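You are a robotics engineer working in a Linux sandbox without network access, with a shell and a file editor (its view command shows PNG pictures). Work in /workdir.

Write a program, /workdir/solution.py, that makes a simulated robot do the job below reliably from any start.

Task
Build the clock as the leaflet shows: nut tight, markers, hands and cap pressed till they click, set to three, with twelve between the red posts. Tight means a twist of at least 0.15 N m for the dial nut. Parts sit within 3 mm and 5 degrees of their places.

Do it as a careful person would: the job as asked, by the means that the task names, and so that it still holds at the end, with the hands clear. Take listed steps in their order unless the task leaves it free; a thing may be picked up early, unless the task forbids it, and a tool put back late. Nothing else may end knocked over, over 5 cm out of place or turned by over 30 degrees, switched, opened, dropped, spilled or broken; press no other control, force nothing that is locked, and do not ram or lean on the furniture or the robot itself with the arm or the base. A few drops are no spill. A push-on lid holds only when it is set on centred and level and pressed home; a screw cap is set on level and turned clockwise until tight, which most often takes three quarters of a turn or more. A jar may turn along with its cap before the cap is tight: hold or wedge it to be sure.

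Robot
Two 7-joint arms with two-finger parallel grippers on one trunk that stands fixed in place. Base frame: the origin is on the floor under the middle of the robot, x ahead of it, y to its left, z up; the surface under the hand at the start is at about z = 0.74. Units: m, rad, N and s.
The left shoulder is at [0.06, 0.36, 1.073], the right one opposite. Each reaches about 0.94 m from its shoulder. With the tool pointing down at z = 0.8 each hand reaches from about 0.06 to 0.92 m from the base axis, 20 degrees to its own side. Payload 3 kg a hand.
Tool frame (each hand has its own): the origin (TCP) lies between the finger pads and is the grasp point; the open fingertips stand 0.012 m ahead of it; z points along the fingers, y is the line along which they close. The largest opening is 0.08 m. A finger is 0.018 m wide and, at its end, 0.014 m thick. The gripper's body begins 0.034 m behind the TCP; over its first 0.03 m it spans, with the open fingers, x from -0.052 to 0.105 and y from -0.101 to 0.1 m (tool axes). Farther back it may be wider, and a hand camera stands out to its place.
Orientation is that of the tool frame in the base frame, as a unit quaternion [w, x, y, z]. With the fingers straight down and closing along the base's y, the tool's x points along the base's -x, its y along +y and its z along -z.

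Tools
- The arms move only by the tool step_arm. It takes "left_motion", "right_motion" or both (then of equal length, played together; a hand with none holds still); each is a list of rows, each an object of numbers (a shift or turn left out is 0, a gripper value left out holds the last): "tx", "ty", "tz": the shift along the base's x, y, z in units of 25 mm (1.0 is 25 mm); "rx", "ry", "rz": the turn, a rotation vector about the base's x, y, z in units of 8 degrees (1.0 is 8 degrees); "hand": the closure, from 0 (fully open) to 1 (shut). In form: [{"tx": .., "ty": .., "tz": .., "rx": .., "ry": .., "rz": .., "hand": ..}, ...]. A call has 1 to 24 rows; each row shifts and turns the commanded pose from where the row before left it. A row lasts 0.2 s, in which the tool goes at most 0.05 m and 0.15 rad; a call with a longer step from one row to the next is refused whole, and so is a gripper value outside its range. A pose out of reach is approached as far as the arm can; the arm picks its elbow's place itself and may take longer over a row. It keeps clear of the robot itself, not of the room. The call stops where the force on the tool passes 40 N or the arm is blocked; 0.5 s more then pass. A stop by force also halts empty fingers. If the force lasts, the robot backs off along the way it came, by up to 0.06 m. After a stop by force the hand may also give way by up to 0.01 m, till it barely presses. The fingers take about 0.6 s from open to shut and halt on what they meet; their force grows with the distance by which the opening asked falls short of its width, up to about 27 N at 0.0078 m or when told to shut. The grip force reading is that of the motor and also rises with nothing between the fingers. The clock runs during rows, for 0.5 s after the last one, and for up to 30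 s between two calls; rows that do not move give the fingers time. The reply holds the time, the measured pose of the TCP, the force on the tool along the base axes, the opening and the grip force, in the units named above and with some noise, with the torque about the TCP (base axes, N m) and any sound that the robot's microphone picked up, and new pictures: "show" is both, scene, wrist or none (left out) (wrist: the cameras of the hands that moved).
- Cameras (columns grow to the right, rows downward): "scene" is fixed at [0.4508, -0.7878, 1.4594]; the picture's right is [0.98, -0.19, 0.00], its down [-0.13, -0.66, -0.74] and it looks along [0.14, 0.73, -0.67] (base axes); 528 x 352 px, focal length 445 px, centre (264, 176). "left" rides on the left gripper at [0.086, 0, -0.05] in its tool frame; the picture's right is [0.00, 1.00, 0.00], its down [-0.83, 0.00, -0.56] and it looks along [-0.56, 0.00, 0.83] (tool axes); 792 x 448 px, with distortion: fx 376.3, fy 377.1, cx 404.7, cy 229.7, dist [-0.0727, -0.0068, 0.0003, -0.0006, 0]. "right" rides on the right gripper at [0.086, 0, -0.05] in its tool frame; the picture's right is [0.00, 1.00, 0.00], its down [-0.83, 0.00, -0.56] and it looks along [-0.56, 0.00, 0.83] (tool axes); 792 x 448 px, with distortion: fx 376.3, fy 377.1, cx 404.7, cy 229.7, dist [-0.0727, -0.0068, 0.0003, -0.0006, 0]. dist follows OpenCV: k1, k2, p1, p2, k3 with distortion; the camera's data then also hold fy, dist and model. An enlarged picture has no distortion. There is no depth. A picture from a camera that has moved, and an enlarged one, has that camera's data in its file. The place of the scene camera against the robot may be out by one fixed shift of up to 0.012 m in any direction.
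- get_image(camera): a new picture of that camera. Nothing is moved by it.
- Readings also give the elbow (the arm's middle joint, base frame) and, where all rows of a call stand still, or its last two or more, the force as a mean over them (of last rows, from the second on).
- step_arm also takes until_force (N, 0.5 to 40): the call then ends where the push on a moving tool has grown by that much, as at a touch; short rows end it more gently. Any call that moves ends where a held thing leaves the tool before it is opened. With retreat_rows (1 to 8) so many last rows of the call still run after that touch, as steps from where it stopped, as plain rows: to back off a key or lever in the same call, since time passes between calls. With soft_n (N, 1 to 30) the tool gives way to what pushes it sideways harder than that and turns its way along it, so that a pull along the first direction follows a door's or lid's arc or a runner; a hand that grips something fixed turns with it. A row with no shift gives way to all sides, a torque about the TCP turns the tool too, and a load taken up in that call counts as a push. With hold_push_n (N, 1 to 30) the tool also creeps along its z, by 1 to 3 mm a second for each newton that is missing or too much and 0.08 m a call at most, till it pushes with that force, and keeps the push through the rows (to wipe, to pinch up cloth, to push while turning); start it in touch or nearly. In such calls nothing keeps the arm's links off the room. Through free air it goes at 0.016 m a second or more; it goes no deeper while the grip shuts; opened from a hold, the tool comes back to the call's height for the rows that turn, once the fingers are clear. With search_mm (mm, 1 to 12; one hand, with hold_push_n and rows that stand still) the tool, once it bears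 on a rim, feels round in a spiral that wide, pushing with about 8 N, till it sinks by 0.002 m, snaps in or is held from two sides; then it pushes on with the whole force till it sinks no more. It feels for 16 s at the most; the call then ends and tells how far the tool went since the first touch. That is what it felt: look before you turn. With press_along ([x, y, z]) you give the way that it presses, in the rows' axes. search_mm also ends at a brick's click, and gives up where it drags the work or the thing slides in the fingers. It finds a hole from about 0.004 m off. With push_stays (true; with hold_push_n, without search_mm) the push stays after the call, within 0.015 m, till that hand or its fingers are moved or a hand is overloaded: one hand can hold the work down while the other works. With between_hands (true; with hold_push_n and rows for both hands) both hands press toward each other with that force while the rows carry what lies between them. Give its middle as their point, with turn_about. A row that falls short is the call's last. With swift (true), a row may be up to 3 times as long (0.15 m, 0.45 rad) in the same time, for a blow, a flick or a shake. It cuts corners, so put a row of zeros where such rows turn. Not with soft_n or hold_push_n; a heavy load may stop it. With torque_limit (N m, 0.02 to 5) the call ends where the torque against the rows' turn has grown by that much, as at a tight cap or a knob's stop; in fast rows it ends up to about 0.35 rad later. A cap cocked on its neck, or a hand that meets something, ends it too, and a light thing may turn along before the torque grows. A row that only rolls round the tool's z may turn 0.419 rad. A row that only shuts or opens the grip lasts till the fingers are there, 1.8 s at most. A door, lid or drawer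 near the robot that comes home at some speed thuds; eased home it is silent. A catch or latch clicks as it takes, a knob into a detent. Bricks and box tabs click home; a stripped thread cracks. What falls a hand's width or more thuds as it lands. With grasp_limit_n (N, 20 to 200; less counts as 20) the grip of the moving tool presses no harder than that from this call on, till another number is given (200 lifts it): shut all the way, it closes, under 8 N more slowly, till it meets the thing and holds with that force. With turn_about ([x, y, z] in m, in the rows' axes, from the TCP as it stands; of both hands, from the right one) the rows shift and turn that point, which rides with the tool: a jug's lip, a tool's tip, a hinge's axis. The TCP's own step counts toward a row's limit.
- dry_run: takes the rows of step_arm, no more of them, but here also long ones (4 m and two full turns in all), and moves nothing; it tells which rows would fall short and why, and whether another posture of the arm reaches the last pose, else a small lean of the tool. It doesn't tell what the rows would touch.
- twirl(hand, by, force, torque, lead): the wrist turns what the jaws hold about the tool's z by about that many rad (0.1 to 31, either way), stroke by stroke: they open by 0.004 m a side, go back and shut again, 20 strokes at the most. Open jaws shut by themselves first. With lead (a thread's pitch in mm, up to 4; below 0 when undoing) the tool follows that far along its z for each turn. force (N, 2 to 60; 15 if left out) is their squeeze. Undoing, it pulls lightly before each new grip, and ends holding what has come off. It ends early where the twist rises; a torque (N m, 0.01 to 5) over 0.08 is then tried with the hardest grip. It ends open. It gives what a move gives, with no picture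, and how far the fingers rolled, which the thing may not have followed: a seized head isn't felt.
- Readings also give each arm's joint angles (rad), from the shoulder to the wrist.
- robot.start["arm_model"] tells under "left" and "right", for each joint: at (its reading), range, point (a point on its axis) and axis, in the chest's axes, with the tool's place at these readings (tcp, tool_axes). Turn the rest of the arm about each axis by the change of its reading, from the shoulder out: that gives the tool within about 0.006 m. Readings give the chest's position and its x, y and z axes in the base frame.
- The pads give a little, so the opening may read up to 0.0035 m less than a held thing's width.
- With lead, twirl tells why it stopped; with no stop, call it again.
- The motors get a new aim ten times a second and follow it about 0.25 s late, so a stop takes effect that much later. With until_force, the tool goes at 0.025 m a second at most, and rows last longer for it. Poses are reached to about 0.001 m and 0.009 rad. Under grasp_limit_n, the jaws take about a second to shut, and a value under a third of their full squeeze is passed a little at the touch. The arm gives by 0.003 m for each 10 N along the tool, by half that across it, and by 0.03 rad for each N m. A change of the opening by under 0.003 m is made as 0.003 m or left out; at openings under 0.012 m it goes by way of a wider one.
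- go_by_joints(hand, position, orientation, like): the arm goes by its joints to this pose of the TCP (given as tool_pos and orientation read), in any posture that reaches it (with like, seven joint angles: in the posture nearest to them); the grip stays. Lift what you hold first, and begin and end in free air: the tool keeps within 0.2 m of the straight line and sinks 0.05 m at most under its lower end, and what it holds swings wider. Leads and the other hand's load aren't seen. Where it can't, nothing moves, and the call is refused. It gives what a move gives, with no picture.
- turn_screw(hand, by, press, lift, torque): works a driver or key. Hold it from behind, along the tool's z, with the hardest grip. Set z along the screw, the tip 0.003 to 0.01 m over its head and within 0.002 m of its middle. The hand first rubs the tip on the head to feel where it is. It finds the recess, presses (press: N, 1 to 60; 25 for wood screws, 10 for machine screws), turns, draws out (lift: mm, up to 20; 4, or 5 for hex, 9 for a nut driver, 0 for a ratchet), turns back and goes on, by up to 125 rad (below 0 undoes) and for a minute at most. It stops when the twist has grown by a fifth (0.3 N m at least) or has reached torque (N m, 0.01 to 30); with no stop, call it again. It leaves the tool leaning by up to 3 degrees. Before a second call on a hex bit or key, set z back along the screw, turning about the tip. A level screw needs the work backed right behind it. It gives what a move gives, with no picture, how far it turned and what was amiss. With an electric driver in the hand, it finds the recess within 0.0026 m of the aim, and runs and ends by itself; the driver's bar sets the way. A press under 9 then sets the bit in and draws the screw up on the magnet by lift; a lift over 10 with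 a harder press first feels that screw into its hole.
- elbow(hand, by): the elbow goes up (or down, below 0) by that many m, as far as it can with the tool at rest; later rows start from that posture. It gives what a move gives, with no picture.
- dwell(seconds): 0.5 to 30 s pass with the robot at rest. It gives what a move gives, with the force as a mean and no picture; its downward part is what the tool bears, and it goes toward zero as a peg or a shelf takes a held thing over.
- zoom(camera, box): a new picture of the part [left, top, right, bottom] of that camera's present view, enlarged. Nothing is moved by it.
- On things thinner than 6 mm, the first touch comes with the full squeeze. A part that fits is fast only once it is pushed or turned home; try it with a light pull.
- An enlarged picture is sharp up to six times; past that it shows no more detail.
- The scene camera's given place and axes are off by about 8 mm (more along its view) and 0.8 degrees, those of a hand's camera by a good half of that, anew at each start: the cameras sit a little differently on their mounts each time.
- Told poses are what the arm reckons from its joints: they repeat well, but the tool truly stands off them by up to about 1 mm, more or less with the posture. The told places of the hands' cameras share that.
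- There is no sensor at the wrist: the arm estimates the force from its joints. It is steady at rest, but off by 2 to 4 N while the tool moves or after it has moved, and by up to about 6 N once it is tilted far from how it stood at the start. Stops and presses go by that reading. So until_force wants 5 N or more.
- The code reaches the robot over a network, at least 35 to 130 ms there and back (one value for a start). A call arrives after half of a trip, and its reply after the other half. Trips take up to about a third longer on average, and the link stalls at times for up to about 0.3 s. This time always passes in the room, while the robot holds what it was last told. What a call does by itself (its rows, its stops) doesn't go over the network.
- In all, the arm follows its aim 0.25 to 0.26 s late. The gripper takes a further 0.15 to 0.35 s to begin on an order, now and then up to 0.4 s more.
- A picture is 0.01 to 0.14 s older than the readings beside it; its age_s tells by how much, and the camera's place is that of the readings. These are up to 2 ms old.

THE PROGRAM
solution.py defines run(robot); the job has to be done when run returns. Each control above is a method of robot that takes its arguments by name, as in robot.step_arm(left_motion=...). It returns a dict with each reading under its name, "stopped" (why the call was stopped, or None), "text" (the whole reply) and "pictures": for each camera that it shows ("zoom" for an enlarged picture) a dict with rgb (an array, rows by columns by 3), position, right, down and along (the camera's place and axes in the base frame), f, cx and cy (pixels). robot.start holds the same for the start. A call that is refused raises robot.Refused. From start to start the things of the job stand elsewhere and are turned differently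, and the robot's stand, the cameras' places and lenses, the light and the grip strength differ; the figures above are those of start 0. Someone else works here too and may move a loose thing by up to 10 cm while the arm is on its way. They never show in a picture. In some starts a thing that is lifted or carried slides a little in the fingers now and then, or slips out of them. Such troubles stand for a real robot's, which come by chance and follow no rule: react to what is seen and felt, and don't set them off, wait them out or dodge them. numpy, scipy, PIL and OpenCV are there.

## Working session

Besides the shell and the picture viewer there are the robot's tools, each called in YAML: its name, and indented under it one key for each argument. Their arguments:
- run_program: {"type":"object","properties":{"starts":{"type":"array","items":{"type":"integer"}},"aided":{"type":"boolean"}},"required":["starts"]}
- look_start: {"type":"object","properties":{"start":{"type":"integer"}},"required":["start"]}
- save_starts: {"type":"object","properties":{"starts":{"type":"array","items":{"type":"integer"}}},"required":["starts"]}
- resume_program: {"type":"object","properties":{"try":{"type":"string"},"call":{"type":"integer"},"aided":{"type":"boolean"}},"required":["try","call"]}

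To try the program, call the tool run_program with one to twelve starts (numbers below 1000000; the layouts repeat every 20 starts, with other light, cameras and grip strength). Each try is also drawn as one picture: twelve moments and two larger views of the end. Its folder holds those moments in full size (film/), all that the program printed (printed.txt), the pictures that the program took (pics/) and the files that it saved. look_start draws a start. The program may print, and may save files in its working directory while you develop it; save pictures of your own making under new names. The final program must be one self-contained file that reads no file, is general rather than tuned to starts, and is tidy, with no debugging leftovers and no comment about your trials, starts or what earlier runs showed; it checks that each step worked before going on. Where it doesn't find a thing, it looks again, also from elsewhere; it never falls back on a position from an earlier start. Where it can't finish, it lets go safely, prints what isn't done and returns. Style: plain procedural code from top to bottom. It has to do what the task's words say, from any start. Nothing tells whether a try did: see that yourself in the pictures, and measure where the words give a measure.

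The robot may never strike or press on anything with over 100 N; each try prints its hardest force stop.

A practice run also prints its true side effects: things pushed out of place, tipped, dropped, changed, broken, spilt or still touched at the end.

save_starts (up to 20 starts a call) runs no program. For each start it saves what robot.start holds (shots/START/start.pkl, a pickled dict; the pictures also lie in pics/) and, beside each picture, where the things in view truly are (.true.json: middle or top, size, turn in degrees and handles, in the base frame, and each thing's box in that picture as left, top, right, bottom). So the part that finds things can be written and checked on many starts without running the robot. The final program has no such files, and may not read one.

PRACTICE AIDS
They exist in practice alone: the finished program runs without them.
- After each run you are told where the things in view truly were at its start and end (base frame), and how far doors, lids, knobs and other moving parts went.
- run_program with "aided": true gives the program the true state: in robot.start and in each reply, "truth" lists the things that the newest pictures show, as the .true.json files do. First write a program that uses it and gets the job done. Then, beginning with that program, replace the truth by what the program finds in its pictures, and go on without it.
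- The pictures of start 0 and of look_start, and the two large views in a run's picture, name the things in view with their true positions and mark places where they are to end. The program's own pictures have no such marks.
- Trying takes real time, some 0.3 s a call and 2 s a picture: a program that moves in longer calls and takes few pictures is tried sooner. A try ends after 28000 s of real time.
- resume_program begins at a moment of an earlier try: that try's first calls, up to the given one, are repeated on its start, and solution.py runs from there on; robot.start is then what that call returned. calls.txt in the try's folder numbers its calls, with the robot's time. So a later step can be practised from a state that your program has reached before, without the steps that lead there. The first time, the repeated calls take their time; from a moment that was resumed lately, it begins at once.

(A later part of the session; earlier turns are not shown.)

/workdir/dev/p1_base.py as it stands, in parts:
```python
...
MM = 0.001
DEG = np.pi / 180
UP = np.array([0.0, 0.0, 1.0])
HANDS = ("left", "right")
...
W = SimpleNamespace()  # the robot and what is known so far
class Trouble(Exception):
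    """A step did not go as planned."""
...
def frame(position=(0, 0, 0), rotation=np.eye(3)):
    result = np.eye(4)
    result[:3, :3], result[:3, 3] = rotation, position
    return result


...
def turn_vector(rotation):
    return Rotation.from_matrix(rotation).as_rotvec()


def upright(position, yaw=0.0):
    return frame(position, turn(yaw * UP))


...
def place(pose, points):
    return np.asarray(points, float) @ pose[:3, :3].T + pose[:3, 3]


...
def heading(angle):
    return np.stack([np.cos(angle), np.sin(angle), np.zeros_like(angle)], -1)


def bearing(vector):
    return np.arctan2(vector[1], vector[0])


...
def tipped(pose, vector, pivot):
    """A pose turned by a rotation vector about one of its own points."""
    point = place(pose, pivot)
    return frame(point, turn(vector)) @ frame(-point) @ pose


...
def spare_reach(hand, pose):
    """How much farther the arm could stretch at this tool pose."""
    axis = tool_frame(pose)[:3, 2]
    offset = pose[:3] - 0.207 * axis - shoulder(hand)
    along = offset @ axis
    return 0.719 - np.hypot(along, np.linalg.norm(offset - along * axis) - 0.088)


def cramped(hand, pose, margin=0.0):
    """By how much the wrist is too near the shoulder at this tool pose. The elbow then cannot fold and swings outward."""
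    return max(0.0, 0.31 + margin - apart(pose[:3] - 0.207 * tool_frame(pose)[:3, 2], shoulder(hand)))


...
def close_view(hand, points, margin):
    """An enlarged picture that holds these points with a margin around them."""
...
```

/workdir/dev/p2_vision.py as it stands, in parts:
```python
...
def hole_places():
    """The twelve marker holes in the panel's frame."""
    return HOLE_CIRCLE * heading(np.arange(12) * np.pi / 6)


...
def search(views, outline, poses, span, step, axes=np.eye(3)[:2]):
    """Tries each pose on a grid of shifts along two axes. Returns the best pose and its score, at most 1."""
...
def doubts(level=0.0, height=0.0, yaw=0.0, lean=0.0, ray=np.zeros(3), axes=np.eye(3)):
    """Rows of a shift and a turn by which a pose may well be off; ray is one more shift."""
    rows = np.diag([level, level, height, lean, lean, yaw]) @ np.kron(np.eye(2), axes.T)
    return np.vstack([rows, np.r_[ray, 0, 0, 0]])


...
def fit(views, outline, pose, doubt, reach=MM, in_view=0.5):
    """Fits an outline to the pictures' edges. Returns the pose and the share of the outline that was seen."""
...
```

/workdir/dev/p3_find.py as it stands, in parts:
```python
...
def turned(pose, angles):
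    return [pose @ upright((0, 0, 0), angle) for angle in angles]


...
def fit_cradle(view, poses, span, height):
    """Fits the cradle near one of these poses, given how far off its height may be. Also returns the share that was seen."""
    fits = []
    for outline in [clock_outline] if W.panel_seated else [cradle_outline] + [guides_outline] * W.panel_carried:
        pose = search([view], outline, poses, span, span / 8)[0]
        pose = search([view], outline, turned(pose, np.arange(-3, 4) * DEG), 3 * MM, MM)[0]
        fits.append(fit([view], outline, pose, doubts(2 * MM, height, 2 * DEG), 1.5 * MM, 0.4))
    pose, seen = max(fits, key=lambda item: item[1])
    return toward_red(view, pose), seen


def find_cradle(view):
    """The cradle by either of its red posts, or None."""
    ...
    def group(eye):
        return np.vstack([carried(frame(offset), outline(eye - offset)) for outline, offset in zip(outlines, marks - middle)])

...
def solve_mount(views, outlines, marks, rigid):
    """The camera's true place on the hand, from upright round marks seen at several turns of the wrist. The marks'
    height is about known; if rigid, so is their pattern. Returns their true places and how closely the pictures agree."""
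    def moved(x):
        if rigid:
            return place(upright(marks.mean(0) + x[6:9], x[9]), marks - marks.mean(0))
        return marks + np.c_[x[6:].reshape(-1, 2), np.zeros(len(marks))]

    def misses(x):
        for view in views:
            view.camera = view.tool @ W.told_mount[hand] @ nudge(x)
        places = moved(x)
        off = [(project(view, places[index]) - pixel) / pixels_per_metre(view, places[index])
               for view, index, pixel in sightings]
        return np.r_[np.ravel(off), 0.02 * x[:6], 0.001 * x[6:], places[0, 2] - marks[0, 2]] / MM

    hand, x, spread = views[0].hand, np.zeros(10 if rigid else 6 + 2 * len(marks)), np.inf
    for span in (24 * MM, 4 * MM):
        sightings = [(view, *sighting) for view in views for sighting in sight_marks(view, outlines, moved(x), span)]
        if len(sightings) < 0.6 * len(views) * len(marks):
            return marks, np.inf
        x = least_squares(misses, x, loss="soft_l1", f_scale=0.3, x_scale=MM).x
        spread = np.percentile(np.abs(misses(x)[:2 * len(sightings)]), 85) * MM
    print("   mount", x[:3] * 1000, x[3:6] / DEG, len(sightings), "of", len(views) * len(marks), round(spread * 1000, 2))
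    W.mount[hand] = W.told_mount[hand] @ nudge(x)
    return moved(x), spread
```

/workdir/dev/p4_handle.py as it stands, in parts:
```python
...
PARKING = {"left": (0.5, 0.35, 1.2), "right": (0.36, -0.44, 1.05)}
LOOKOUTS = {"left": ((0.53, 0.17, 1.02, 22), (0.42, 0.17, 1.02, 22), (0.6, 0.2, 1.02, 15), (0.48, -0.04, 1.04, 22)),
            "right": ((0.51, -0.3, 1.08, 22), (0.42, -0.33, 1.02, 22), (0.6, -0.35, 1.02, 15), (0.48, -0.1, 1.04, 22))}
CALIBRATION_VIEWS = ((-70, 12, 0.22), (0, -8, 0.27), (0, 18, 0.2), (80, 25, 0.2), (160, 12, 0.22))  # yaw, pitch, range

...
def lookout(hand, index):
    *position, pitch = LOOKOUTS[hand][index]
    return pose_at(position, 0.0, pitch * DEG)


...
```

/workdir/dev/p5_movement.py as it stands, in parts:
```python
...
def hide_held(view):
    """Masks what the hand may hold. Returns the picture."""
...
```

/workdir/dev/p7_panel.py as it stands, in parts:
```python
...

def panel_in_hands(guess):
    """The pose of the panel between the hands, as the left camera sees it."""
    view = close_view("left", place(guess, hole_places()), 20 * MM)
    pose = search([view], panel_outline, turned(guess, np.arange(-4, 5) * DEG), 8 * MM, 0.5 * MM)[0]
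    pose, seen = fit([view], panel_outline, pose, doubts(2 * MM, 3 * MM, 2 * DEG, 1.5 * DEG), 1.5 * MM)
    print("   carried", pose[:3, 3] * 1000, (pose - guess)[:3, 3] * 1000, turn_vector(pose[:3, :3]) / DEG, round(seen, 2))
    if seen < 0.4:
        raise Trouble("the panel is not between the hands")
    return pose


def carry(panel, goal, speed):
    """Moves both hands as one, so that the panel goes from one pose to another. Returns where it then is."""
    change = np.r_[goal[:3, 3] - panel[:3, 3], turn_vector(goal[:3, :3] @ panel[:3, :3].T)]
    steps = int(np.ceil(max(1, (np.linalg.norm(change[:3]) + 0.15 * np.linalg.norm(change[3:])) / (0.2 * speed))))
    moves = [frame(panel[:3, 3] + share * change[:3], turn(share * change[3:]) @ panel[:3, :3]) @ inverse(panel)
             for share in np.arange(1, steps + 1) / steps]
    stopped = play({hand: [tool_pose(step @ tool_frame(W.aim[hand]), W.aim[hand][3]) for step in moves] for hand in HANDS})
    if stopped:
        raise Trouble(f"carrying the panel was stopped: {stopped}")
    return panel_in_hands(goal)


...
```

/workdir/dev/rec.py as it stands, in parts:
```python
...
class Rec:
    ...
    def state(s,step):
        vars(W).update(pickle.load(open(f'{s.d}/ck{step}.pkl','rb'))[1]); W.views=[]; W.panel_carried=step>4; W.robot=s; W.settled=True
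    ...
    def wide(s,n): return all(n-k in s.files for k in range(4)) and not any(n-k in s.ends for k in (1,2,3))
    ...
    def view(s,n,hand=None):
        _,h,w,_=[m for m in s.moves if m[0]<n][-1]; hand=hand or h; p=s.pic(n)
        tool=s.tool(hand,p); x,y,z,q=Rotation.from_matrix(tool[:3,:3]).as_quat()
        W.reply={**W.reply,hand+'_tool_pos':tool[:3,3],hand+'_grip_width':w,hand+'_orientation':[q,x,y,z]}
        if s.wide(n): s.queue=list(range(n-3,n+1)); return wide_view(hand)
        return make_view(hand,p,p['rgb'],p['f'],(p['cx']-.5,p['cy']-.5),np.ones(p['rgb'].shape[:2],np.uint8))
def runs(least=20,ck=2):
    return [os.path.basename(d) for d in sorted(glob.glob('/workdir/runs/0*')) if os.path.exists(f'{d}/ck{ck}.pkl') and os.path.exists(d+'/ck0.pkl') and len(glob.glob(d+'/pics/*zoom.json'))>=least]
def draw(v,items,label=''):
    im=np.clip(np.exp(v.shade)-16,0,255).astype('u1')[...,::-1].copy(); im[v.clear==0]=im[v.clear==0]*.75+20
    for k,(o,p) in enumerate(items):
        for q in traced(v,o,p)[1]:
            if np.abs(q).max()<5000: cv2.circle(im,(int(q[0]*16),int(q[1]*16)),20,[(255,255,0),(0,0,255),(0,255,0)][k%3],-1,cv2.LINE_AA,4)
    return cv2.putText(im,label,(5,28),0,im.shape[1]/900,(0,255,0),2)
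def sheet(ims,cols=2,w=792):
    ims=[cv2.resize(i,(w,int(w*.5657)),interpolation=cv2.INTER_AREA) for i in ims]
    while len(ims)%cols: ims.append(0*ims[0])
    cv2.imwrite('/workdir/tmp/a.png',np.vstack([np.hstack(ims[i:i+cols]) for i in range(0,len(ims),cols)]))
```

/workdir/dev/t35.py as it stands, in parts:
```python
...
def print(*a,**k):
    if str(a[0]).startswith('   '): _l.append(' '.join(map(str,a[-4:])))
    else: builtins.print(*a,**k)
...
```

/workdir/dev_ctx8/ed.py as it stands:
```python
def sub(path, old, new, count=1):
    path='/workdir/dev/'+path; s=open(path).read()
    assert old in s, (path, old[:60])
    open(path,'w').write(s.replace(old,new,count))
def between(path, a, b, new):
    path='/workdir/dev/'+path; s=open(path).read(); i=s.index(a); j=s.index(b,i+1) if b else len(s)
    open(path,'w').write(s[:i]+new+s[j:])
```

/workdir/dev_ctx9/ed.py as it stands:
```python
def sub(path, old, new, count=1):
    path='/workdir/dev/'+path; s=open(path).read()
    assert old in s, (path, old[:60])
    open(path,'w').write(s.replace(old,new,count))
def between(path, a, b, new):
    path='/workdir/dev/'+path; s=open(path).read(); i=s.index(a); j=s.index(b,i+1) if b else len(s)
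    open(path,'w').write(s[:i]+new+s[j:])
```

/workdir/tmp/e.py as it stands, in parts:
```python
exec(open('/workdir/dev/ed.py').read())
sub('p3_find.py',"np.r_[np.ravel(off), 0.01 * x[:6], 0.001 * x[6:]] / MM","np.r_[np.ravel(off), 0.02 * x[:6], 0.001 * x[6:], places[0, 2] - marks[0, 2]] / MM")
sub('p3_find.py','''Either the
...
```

```bash
cd /workdir; sed -n 157,170p runs/055_start134/log.txt | cut -c1-200; sed -n 95,104p runs/055_start125/log.txt | cut -c1-200; ls runs/055_start134/v*.jpg | tr '\n' ' ' | sed 's/runs.055_start134.//g' | cut -c1-900; ls runs/055_start125/*.pkl runs/055_start134/*.pkl
```

```text
   carried [594.3  -46.75 821.23] [0.25 0.06 1.86] [-0.19 -0.09  1.86] 0.61
  #237 t377 step_arm 3  l [553.7  56.4 809.5] F[-2. 17. -2.] w0.0 r [ 585.6 -145.5  809.4] F[  1. -16.   0.] w80.1 
   carried [595.99 -45.71 815.56] [1.94 1.11 1.19] [-1.07  0.16  3.7 ] 0.28
  #240 t381 step_arm 6  l [550.8  59.2 810.9] F[-1.  2. -3.] w0.0 r [ 586.5 -147.9  809.4] F[ 0.  0. -1.] w79.8 
  #241 t383 step_arm 6  l [550.6  59.6 910.3] F[-2.  0. -2.] w0.0 r [ 586.9 -148.2  910.2] F[ 0. -1. -0.] w79.8 
Trouble with the panel: the panel is not between the hands
  #243 t387 step_arm 10  r [ 359.7 -440.6 1051.1] F[ 2. -1.  3.] w79.8 
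  #244 t390 go_by_joints 0 [-0.26 -0.76 -0.01  2.8  -0.    1.1  -0.26] r [ 359.9 -440.1 1050.5] F[ 1. -1.  1.] w79.8 
  #245 t392 step_arm 6  l [574.5 -41.  954.5] F[-0.  3. -1.] w0.0 
  #246 t393 step_arm 1  l [574.8 -41.1 960.4] F[-0.  2. -1.] w0.0 
  #247 t399 go_by_joints 0 [0.56 0.55 0.08 1.54 0.11 1.26 0.58] l [574.9 -40.8 960.6] F[ 1.  0. -0.] w0.0 
  #248 t400 step_arm 1  l [574.9 -40.5 954.1] F[0. 0. 1.] w0.0 
   cradle [593.78 -46.21 740.33] 0.6 0.45
  #251 t405 step_arm 6  l [ 529.5  168.8 1019.7] F[ 0.  2. -0.] w0.0 
   held movement [ 1.9  -0.04  3.39] [-0.5   0.15  0.13] 0.78
  #164 t298 step_arm 9  r [683.2 -65.2 880.3] F[-0. -0. -0.] w6.6 
  #165 t301 go_by_joints 0 [ 0.44  0.65  0.    1.63 -0.01  0.86  0.5 ] r [683.7 -66.2 880.5] F[-1.  1. -1.] w6.6 
  #166 t302 step_arm 1  r [683.8 -65.8 852.2] F[-0.  0. -1.] w6.6 
   cradle again [-0.37 -0.87  0.  ] 0.5
Trouble with the movement: the cradle is not where it was
  #170 t307 step_arm 1  r [683.5 -66.  880.4] F[-1.  1. -1.] w6.6 
  #171 t309 step_arm 3  r [661.1 -70.5 958.6] F[-1.  1. -2.] w6.6 
   cradle [680.41 -61.98 740.29] -169.9 0.4
  #174 t313 step_arm 8  r [ 509.2 -300.3 1079.6] F[-0.  2. -3.] w6.6 
v0008.jpg v0012.jpg v0016.jpg v0019.jpg v0023.jpg v0029.jpg v0037.jpg v0041.jpg v0045.jpg v0048.jpg v0052.jpg v0058.jpg v0066.jpg v0069.jpg v0072.jpg v0076.jpg v0080.jpg v0084.jpg v0090.jpg v0093.jpg v0097.jpg v0103.jpg v0107.jpg v0111.jpg v0116.jpg v0122.jpg v0126.jpg v0127.jpg v0136.jpg v0140.jpg v0148.jpg v0151.jpg v0160.jpg v0163.jpg v0171.jpg v0175.jpg v0179.jpg v0184.jpg v0194.jpg v0220.jpg v0223.jpg v0226.jpg v0227.jpg v0230.jpg v0233.jpg v0236.jpg v0239.jpg v0250.jpg v0256.jpg v0262.jpg v0268.jpg v0274.jpg v0281.jpg v0287.jpg v0293.jpg v0302.jpg v0307.jpg v0313.jpg v0319.jpg v0325.jpg v0331.jpg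 v0338.jpg v0344.jpg v0350.jpg v0356.jpg v0364.jpg v0370.jpg v0376.jpg v0382.jpg v0388.jpg v0395.jpg v0401.jpg v0407.jpg v0416.jpg v0421.jpg v0427.jpg v0433.jpg v0439.jpg v0445.jpg v0452.jpg v0458.jpg v0464.jpg v0470.jpg v0478.jpg v0484.jpg v0490.jpg v0496.jpg v0502.jpg v0509.jpg v0515.jpg 
runs/055_start125/ck0.pkl
runs/055_start125/ck1.pkl
runs/055_start125/ck2.pkl
runs/055_start125/ck3.pkl
runs/055_start134/ck0.pkl
runs/055_start134/ck1.pkl
runs/055_start134/ck2.pkl
runs/055_start134/ck3.pkl
runs/055_start134/ck4.pkl
runs/055_start134/ck5.pkl
```

```bash
cd /workdir; cat > dev/t41.py <<'E'
exec(open('/workdir/dev/rec.py').read())
ims=[]
r=Rec('055_start134'); r.state(5); W.panel_carried=True; print(W.panel_seated)
for n in (250,256,262,268,274):
    v=r.view(n)
    if r.wide(n): p=find_cradle(v); seen=0
    else: p,seen=fit_cradle(v,turned(W.cradle,np.arange(-4,5)*DEG),8*MM,.3*MM)
    print(n,None if p is None else (p[:3,3]*1000,bearing(p[:,0])/DEG,seen))
    if n<257: ims.append(draw(v,[] if p is None else [(guides_outline,p)],'134 %d'%n))
v=r.view(239,'left'); ims.append(draw(v,[(panel_outline,upright((.594,-.0468,.8144),1.8*DEG))]))
r=Rec('055_start125'); r.state(3); print(W.held and W.held.name)
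for n in (173,169):
    n=min(m for m in r.ends if m>=n-1); v=hide_held(r.view(n))
    p,seen=fit_cradle(v,turned(W.cradle,np.arange(-4,5)*DEG),8*MM,.3*MM)
    print(n,None if p is None else (p[:3,3]*1000,bearing(p[:,0])/DEG,seen)); ims.append(draw(v,[(cradle_outline,p)],'125 %d'%n))
sheet(ims,2)
E
python3 dev/t41.py
```

```text
False
250 (array([595.54, -46.72, 739.98]), np.float64(1.5364963049310132), np.float64(0.5729166666666666))
256 (array([593.64, -48.06, 741.25]), np.float64(0.985099476786097), 0)
262 None
268 (array([592.77, -47.87, 742.4 ]), np.float64(0.7370843477907296), 0)
274 (array([594.83, -48.25, 742.18]), np.float64(0.6297702175948094), 0)
None
173 (array([680.38, -62.19, 740.53]), np.float64(-169.9550750810395), np.float64(0.44166666666666665))
168 (array([680.6 , -63.31, 740.41]), np.float64(-167.99933930841283), np.float64(0.36180904522613067))
```

View /workdir/tmp/a.png

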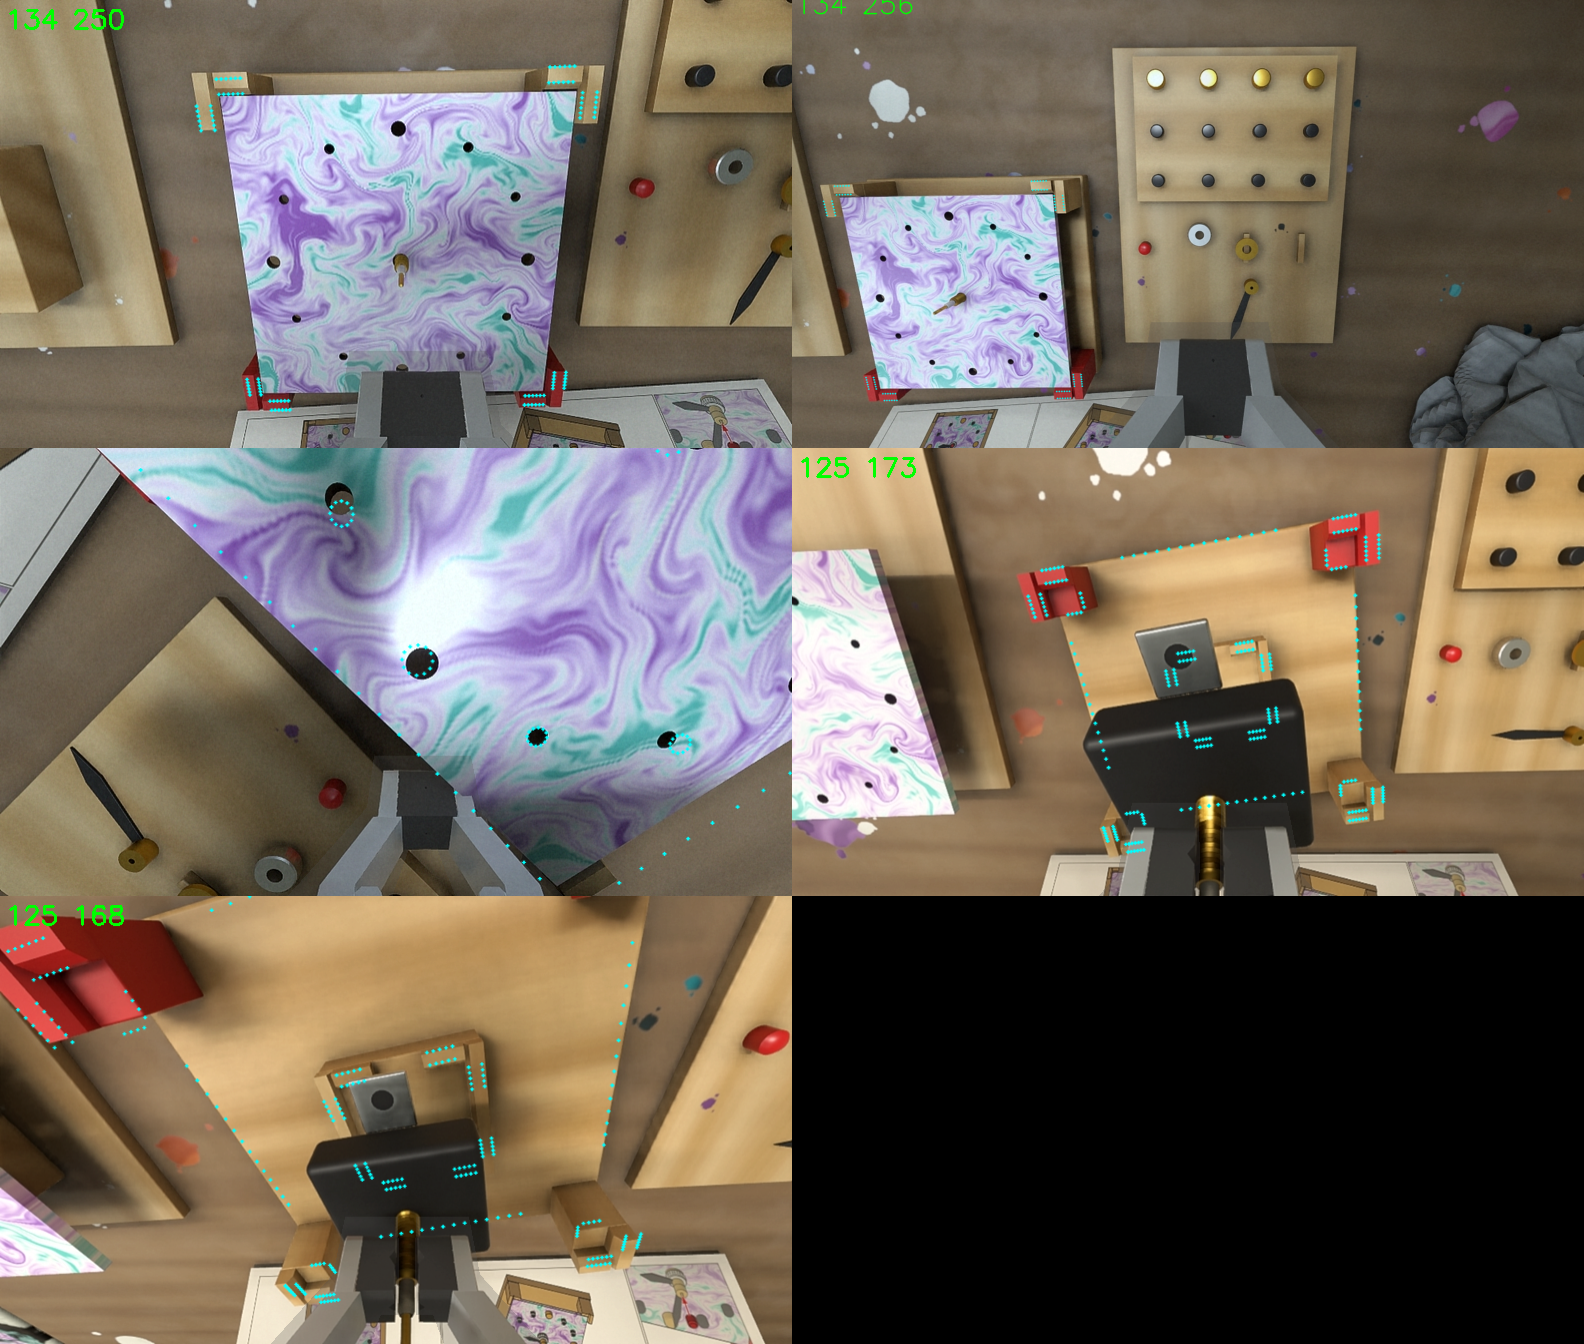

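```bash
cd /workdir; cat > /tmp/e2.py <<'E'
exec(open('/workdir/dev/ed.py').read())
sub('p3_find.py','''    fits = []
    for outline in [clock_outline] if W.panel_seated else [cradle_outline] + [guides_outline] * W.panel_carried:
''','''    fits, outlines = [], [cradle_outline] + [clock_outline, guides_outline] * W.panel_carried
    for outline in [clock_outline] if W.panel_seated else outlines:
''')
between('p7_panel.py','def panel_in_hands(guess):','def carry(panel','''def fit_carried(view, guess):
    """Fits the panel near a guess; about a third of it is in view. Also returns the share that was seen."""
    poses = [frame(up * MM * UP) @ pose for up in range(-6, 7, 2) for pose in turned(guess, np.arange(-4, 5, 2) * DEG)]
    pose = search([view], panel_outline, poses, 8 * MM, 0.8 * MM)[0]
    pose = fit([view], panel_outline, pose, doubts(2 * MM, 3 * MM, 2 * DEG, 1.5 * DEG), 2.5 * MM)[0]
    return fit([view], panel_outline, pose, doubts(2 * MM, 3 * MM, 2 * DEG, 1.5 * DEG), 1.2 * MM, 0.25)


def panel_in_hands(guess):
    """The pose of the panel between the hands, as the left camera sees it."""
    pose, seen = fit_carried(close_view("left", place(guess, hole_places()), 20 * MM), guess)
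    print("   carried", pose[:3, 3] * 1000, (pose - guess)[:3, 3] * 1000, turn_vector(pose[:3, :3]) / DEG, round(seen, 2))
    if seen < 0.6:
        raise Trouble("the panel is not between the hands")
    return pose


''')
sub('p3_find.py','''    print("   mount"''','''    print("   mount"''')
sub('p4_handle.py','''LOOKOUTS = {"left": ((0.53, 0.17, 1.02, 22), (0.42, 0.17, 1.02, 22), (0.6, 0.2, 1.02, 15), (0.48, -0.04, 1.04, 22)),
            "right": ((0.51, -0.3, 1.08, 22), (0.42, -0.33, 1.02, 22), (0.6, -0.35, 1.02, 15), (0.48, -0.1, 1.04, 22))}
''','''LOOKOUTS = {"left": ((0.53, 0.17, 1.02, 22), (0.42, 0.17, 1.02, 22), (0.6, 0.2, 1.02, 15), (0.48, -0.04, 1.04, 22),
                     (0.62, 0.02, 1.04, 15)),  # the tool's place and its pitch in degrees
            "right": ((0.51, -0.3, 1.08, 22), (0.42, -0.33, 1.02, 22), (0.6, -0.35, 1.02, 15), (0.48, -0.1, 1.04, 22),
                      (0.62, -0.14, 1.04, 15))}
''')
E
python3 /tmp/e2.py
cat > dev/t42.py <<'E'
exec(open('/workdir/dev/rec.py').read())
ims=[]; num=lambda s:np.array(s.split(),float)
for run in runs(ck=4)[int(sys.argv[1])::int(sys.argv[2])]:
    r=Rec(run); 
    if 4 not in r.steps: continue
    r.state(4); last=0; out=[]; worst=0; t=time.time()
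    for l in open(r.d+'/log.txt'):
        m=re.match(r'  #(\d+)',l)
        if m: last=int(m.group(1))
        m=re.match(r'   carried \[(.*?)\] \[(.*?)\] \[(.*?)\] ([\d.]+)',l)
        if m:
            n=min(k for k in r.ends if k>last)
            if n not in r.files: continue
            pos,off,rot=map(num,m.groups()[:3]); v=r.view(n,'left')
            p,seen=fit_carried(v,upright((pos-off)/1000,rot[2]*DEG)); d=p[:3,3]*1000-pos
            out.append('%.2f'%seen); worst=max(worst,np.abs(d).max())
            if seen<.8 or np.abs(d).max()>.6: print('   ',n,'old',m.group(4),off,rot,'new',round(seen,2),d,turn_vector(p[:3,:3])/DEG); ims.append(draw(v,[(panel_outline,p)],run+' %d'%n))
    print(run,min(out or ['']),len(out),'worst %.2f'%worst,'%.1fs'%((time.time()-t)/max(1,len(out))))
if ims: sheet(ims[:6],2)
print([ (round(spare_reach(h,lookout(h,4)),3),cramped(h,lookout(h,4))) for h in HANDS])
E
(python3 dev/t42.py 0 2 > /tmp/o1 2>&1 &) ; python3 dev/t42.py 1 2; sleep 8; cat /tmp/o1
```

```text
026_start22 0.98 9 worst 0.31 0.2s
026_start25 0.94 9 worst 0.43 0.2s
026_start28 0.98 9 worst 0.37 0.2s
026_start31 0.96 9 worst 0.38 0.2s
026_start33 0.98 9 worst 0.39 0.2s
029_start36  0 worst 0.00 0.0s
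029_start38  0 worst 0.00 0.0s
029_start47  0 worst 0.00 0.0s
037_start59 0.95 10 worst 0.37 0.2s
040_start56 0.96 10 worst 0.36 0.2s
040_start58 0.97 10 worst 0.51 0.2s
040_start64 0.97 10 worst 0.31 0.2s
040_start67 0.98 10 worst 0.41 0.2s
040_start73 0.99 10 worst 0.41 0.2s
047_start80 0.96 10 worst 0.51 0.2s
047_start83 0.95 11 worst 0.34 0.2s
047_start88 0.97 11 worst 0.29 0.2s
047_start91 0.97 10 worst 0.51 0.2s
    208 old 0.4 [0.22 0.86 1.  ] [ 0.49 -2.12  1.91] new 0.46 [-0.59  0.91 -2.45] [ 0.15 -0.79  2.47]
047_start94 0.46 8 worst 2.45 0.2s
    228 old 0.53 [-0.16  0.48 -0.88] [-0.96 -0.73  2.71] new 1.0 [-0.28  0.27 -0.78] [-1.17 -0.28  3.01]
051_start101 0.98 10 worst 0.78 0.2s
051_start106 0.99 10 worst 0.25 0.2s
051_start109 0.96 10 worst 0.44 0.2s
    208 old 0.45 [-0.44  0.06 -0.37] [ 0.87 -1.25  0.7 ] new 0.63 [ 0.49  0.43 -0.16] [ 1.5  -1.89  1.17]
    211 old 0.56 [ 0.11 -0.32  2.17] [-0.3  -2.17  0.96] new 1.0 [-0.33 -0.12  2.06] [-1.17 -3.37  0.61]
051_start114 0.63 10 worst 2.06 0.2s
051_start117 0.99 10 worst 0.39 0.2s
055_start121 0.97 10 worst 0.25 0.2s
    273 old 0.41 [-0.1   0.1   0.76] [ 1.07 -0.65 17.62] new 0.99 [ 0.81 -0.4   2.87] [-0.42  1.03 18.37]
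055_start128 0.98 10 worst 2.87 0.2s
    234 old 0.57 [ 0.2   1.03 -1.24] [-1.25 -0.44 -1.12] new 0.98 [-0.2   0.17 -0.81] [-1.49 -0.01 -0.81]
055_start132 0.98 10 worst 0.81 0.2s
    187 old 0.81 [-0.58  0.46 -0.76] [0.22 0.18 9.58] new 1.0 [-0.16 -0.01  0.63] [0.23 0.18 9.58]
055_start136 0.96 10 worst 0.63 0.2s
[(np.float64(0.076), 0.0), (np.float64(0.122), 0.0)]
026_start21  0 worst 0.00 0.0s
026_start24 0.97 9 worst 0.34 0.2s
    325 old 0.5 [0.65 0.55 1.7 ] [ 0.39 -1.    4.52] new 0.99 [-0.14 -0.55  2.04] [ 0.16 -2.54  4.04]
    331 old 0.52 [0.31 0.09 2.01] [ 0.31 -2.2   4.14] new 0.98 [-0.34 -0.45  1.96] [-0.14 -3.7   3.67]
026_start27 0.98 13 worst 2.04 0.2s
026_start30 0.96 15 worst 0.34 0.2s
026_start32 0.99 9 worst 0.36 0.2s
029_start35  0 worst 0.00 0.0s
029_start37  0 worst 0.00 0.0s
029_start41  0 worst 0.00 0.0s
032_start50 0.97 10 worst 0.48 0.2s
040_start55 0.98 10 worst 0.31 0.2s
040_start57 0.99 10 worst 0.35 0.1s
040_start61 0.98 10 worst 0.38 0.2s
040_start65 0.94 10 worst 0.44 0.2s
040_start70 0.99 10 worst 0.43 0.2s
042_start67 0.97 10 worst 0.45 0.2s
047_start82 0.96 12 worst 0.36 0.2s
047_start86 0.97 10 worst 0.42 0.2s
047_start89 0.96 11 worst 0.31 0.2s
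    233 old 0.42 [ 0.4  -0.36  0.23] [ 0.15 -0.24  6.  ] new 0.97 [0.54 0.03 0.77] [0.   1.94 6.11]
047_start92 0.97 10 worst 0.77 0.2s
047_start99 0.98 10 worst 0.28 0.2s
051_start103 0.97 10 worst 0.38 0.2s
    220 old 0.39 [-0.36  0.24 -0.01] [-0.22  0.25 17.42] new 1.0 [ 1.21 -0.2   1.24] [-0.61  2.29 18.23]
051_start108 0.99 10 worst 1.24 0.2s
051_start110 1.00 10 worst 0.36 0.2s
051_start116 0.96 10 worst 0.39 0.2s
051_start119 0.97 10 worst 0.34 0.2s
055_start126 0.96 10 worst 0.34 0.2s
055_start129 0.96 12 worst 0.37 0.2s
    239 old 0.28 [1.94 1.11 1.19] [-1.07  0.16  3.7 ] new 0.48 [-3.2   0.81 -7.24] [ 1.37 -0.7   3.71]
055_start134 0.48 8 worst 7.24 0.2s
055_start139 0.98 10 worst 0.34 0.2s
[(np.float64(0.076), 0.0), (np.float64(0.122), 0.0)]
```

```bash
cd /workdir; cat > /tmp/e3.py <<'E'
exec(open('/workdir/dev/ed.py').read())
between('p7_panel.py','def fit_carried(view, guess):','def panel_in_hands','''def fit_carried(view, guess):
    """Fits the panel, which may tip on the bush, near a guess. About a third of it is in view; returns how much was seen too."""
    best, best_seen, doubt = guess, 0.0, doubts(2 * MM, 3 * MM, 2 * DEG, 2 * DEG)
    for lean in [np.zeros(3), *(angle * DEG * axis for angle in (3, 6) for axis in heading(np.arange(8) * np.pi / 4))]:
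        poses = [frame(up * MM * UP) @ tipped(pose, lean, (0, 0, 0))
                 for up in range(-8, 7, 2) for pose in turned(guess, np.arange(-4, 5, 2) * DEG)]
        pose = fit([view], panel_outline, search([view], panel_outline, poses, 8 * MM, 0.8 * MM)[0], doubt, 2.5 * MM)[0]
        pose, seen = fit([view], panel_outline, pose, doubt, 1.2 * MM, 0.25)
        if seen > best_seen:
            best, best_seen = pose, seen
        if seen > 0.85:
            break
    return best, best_seen


''')
E
python3 /tmp/e3.py
cat > dev/t43.py <<'E'
exec(open('/workdir/dev/rec.py').read())
ims=[]; num=lambda s:np.array(s.split(),float)
for run in ('047_start94','051_start114','055_start134'):
    r=Rec(run); r.state(4); last=0
    for l in open(r.d+'/log.txt'):
        m=re.match(r'  #(\d+)',l)
        if m: last=int(m.group(1))
        m=re.match(r'   carried \[(.*?)\] \[(.*?)\] \[(.*?)\] ([\d.]+)',l)
        if m:
            n=min(k for k in r.ends if k>last)
            pos,off,rot=map(num,m.groups()[:3]); v=r.view(n,'left'); t=time.time()
            p,seen=fit_carried(v,upright((pos-off)/1000,rot[2]*DEG)); d=p[:3,3]*1000-pos+off
            if float(m.group(4))<.58: print(run,n,'old',m.group(4),off,rot,'new',round(seen,2),d,turn_vector(p[:3,:3])/DEG,round(time.time()-t,1)); ims.append(draw(v,[(panel_outline,p)],run+' %d'%n))
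sheet(ims[:4],2)
E
python3 dev/t43.py
```

```text
047_start94 208 old 0.4 [0.22 0.86 1.  ] [ 0.49 -2.12  1.91] new 1.0 [-1.15 -0.19  4.52] [-0.44 -5.39  0.61] 1.4
051_start114 208 old 0.45 [-0.44  0.06 -0.37] [ 0.87 -1.25  0.7 ] new 0.99 [-0.84 -0.01  3.89] [-0.55 -4.53  0.28] 0.2
051_start114 211 old 0.56 [ 0.11 -0.32  2.17] [-0.3  -2.17  0.96] new 1.0 [-0.22 -0.44  4.24] [-1.17 -3.37  0.61] 0.2
055_start134 239 old 0.28 [1.94 1.11 1.19] [-1.07  0.16  3.7 ] new 0.99 [-2.21 -0.77  5.1 ] [-0.59 -8.39  0.85] 2.6
```

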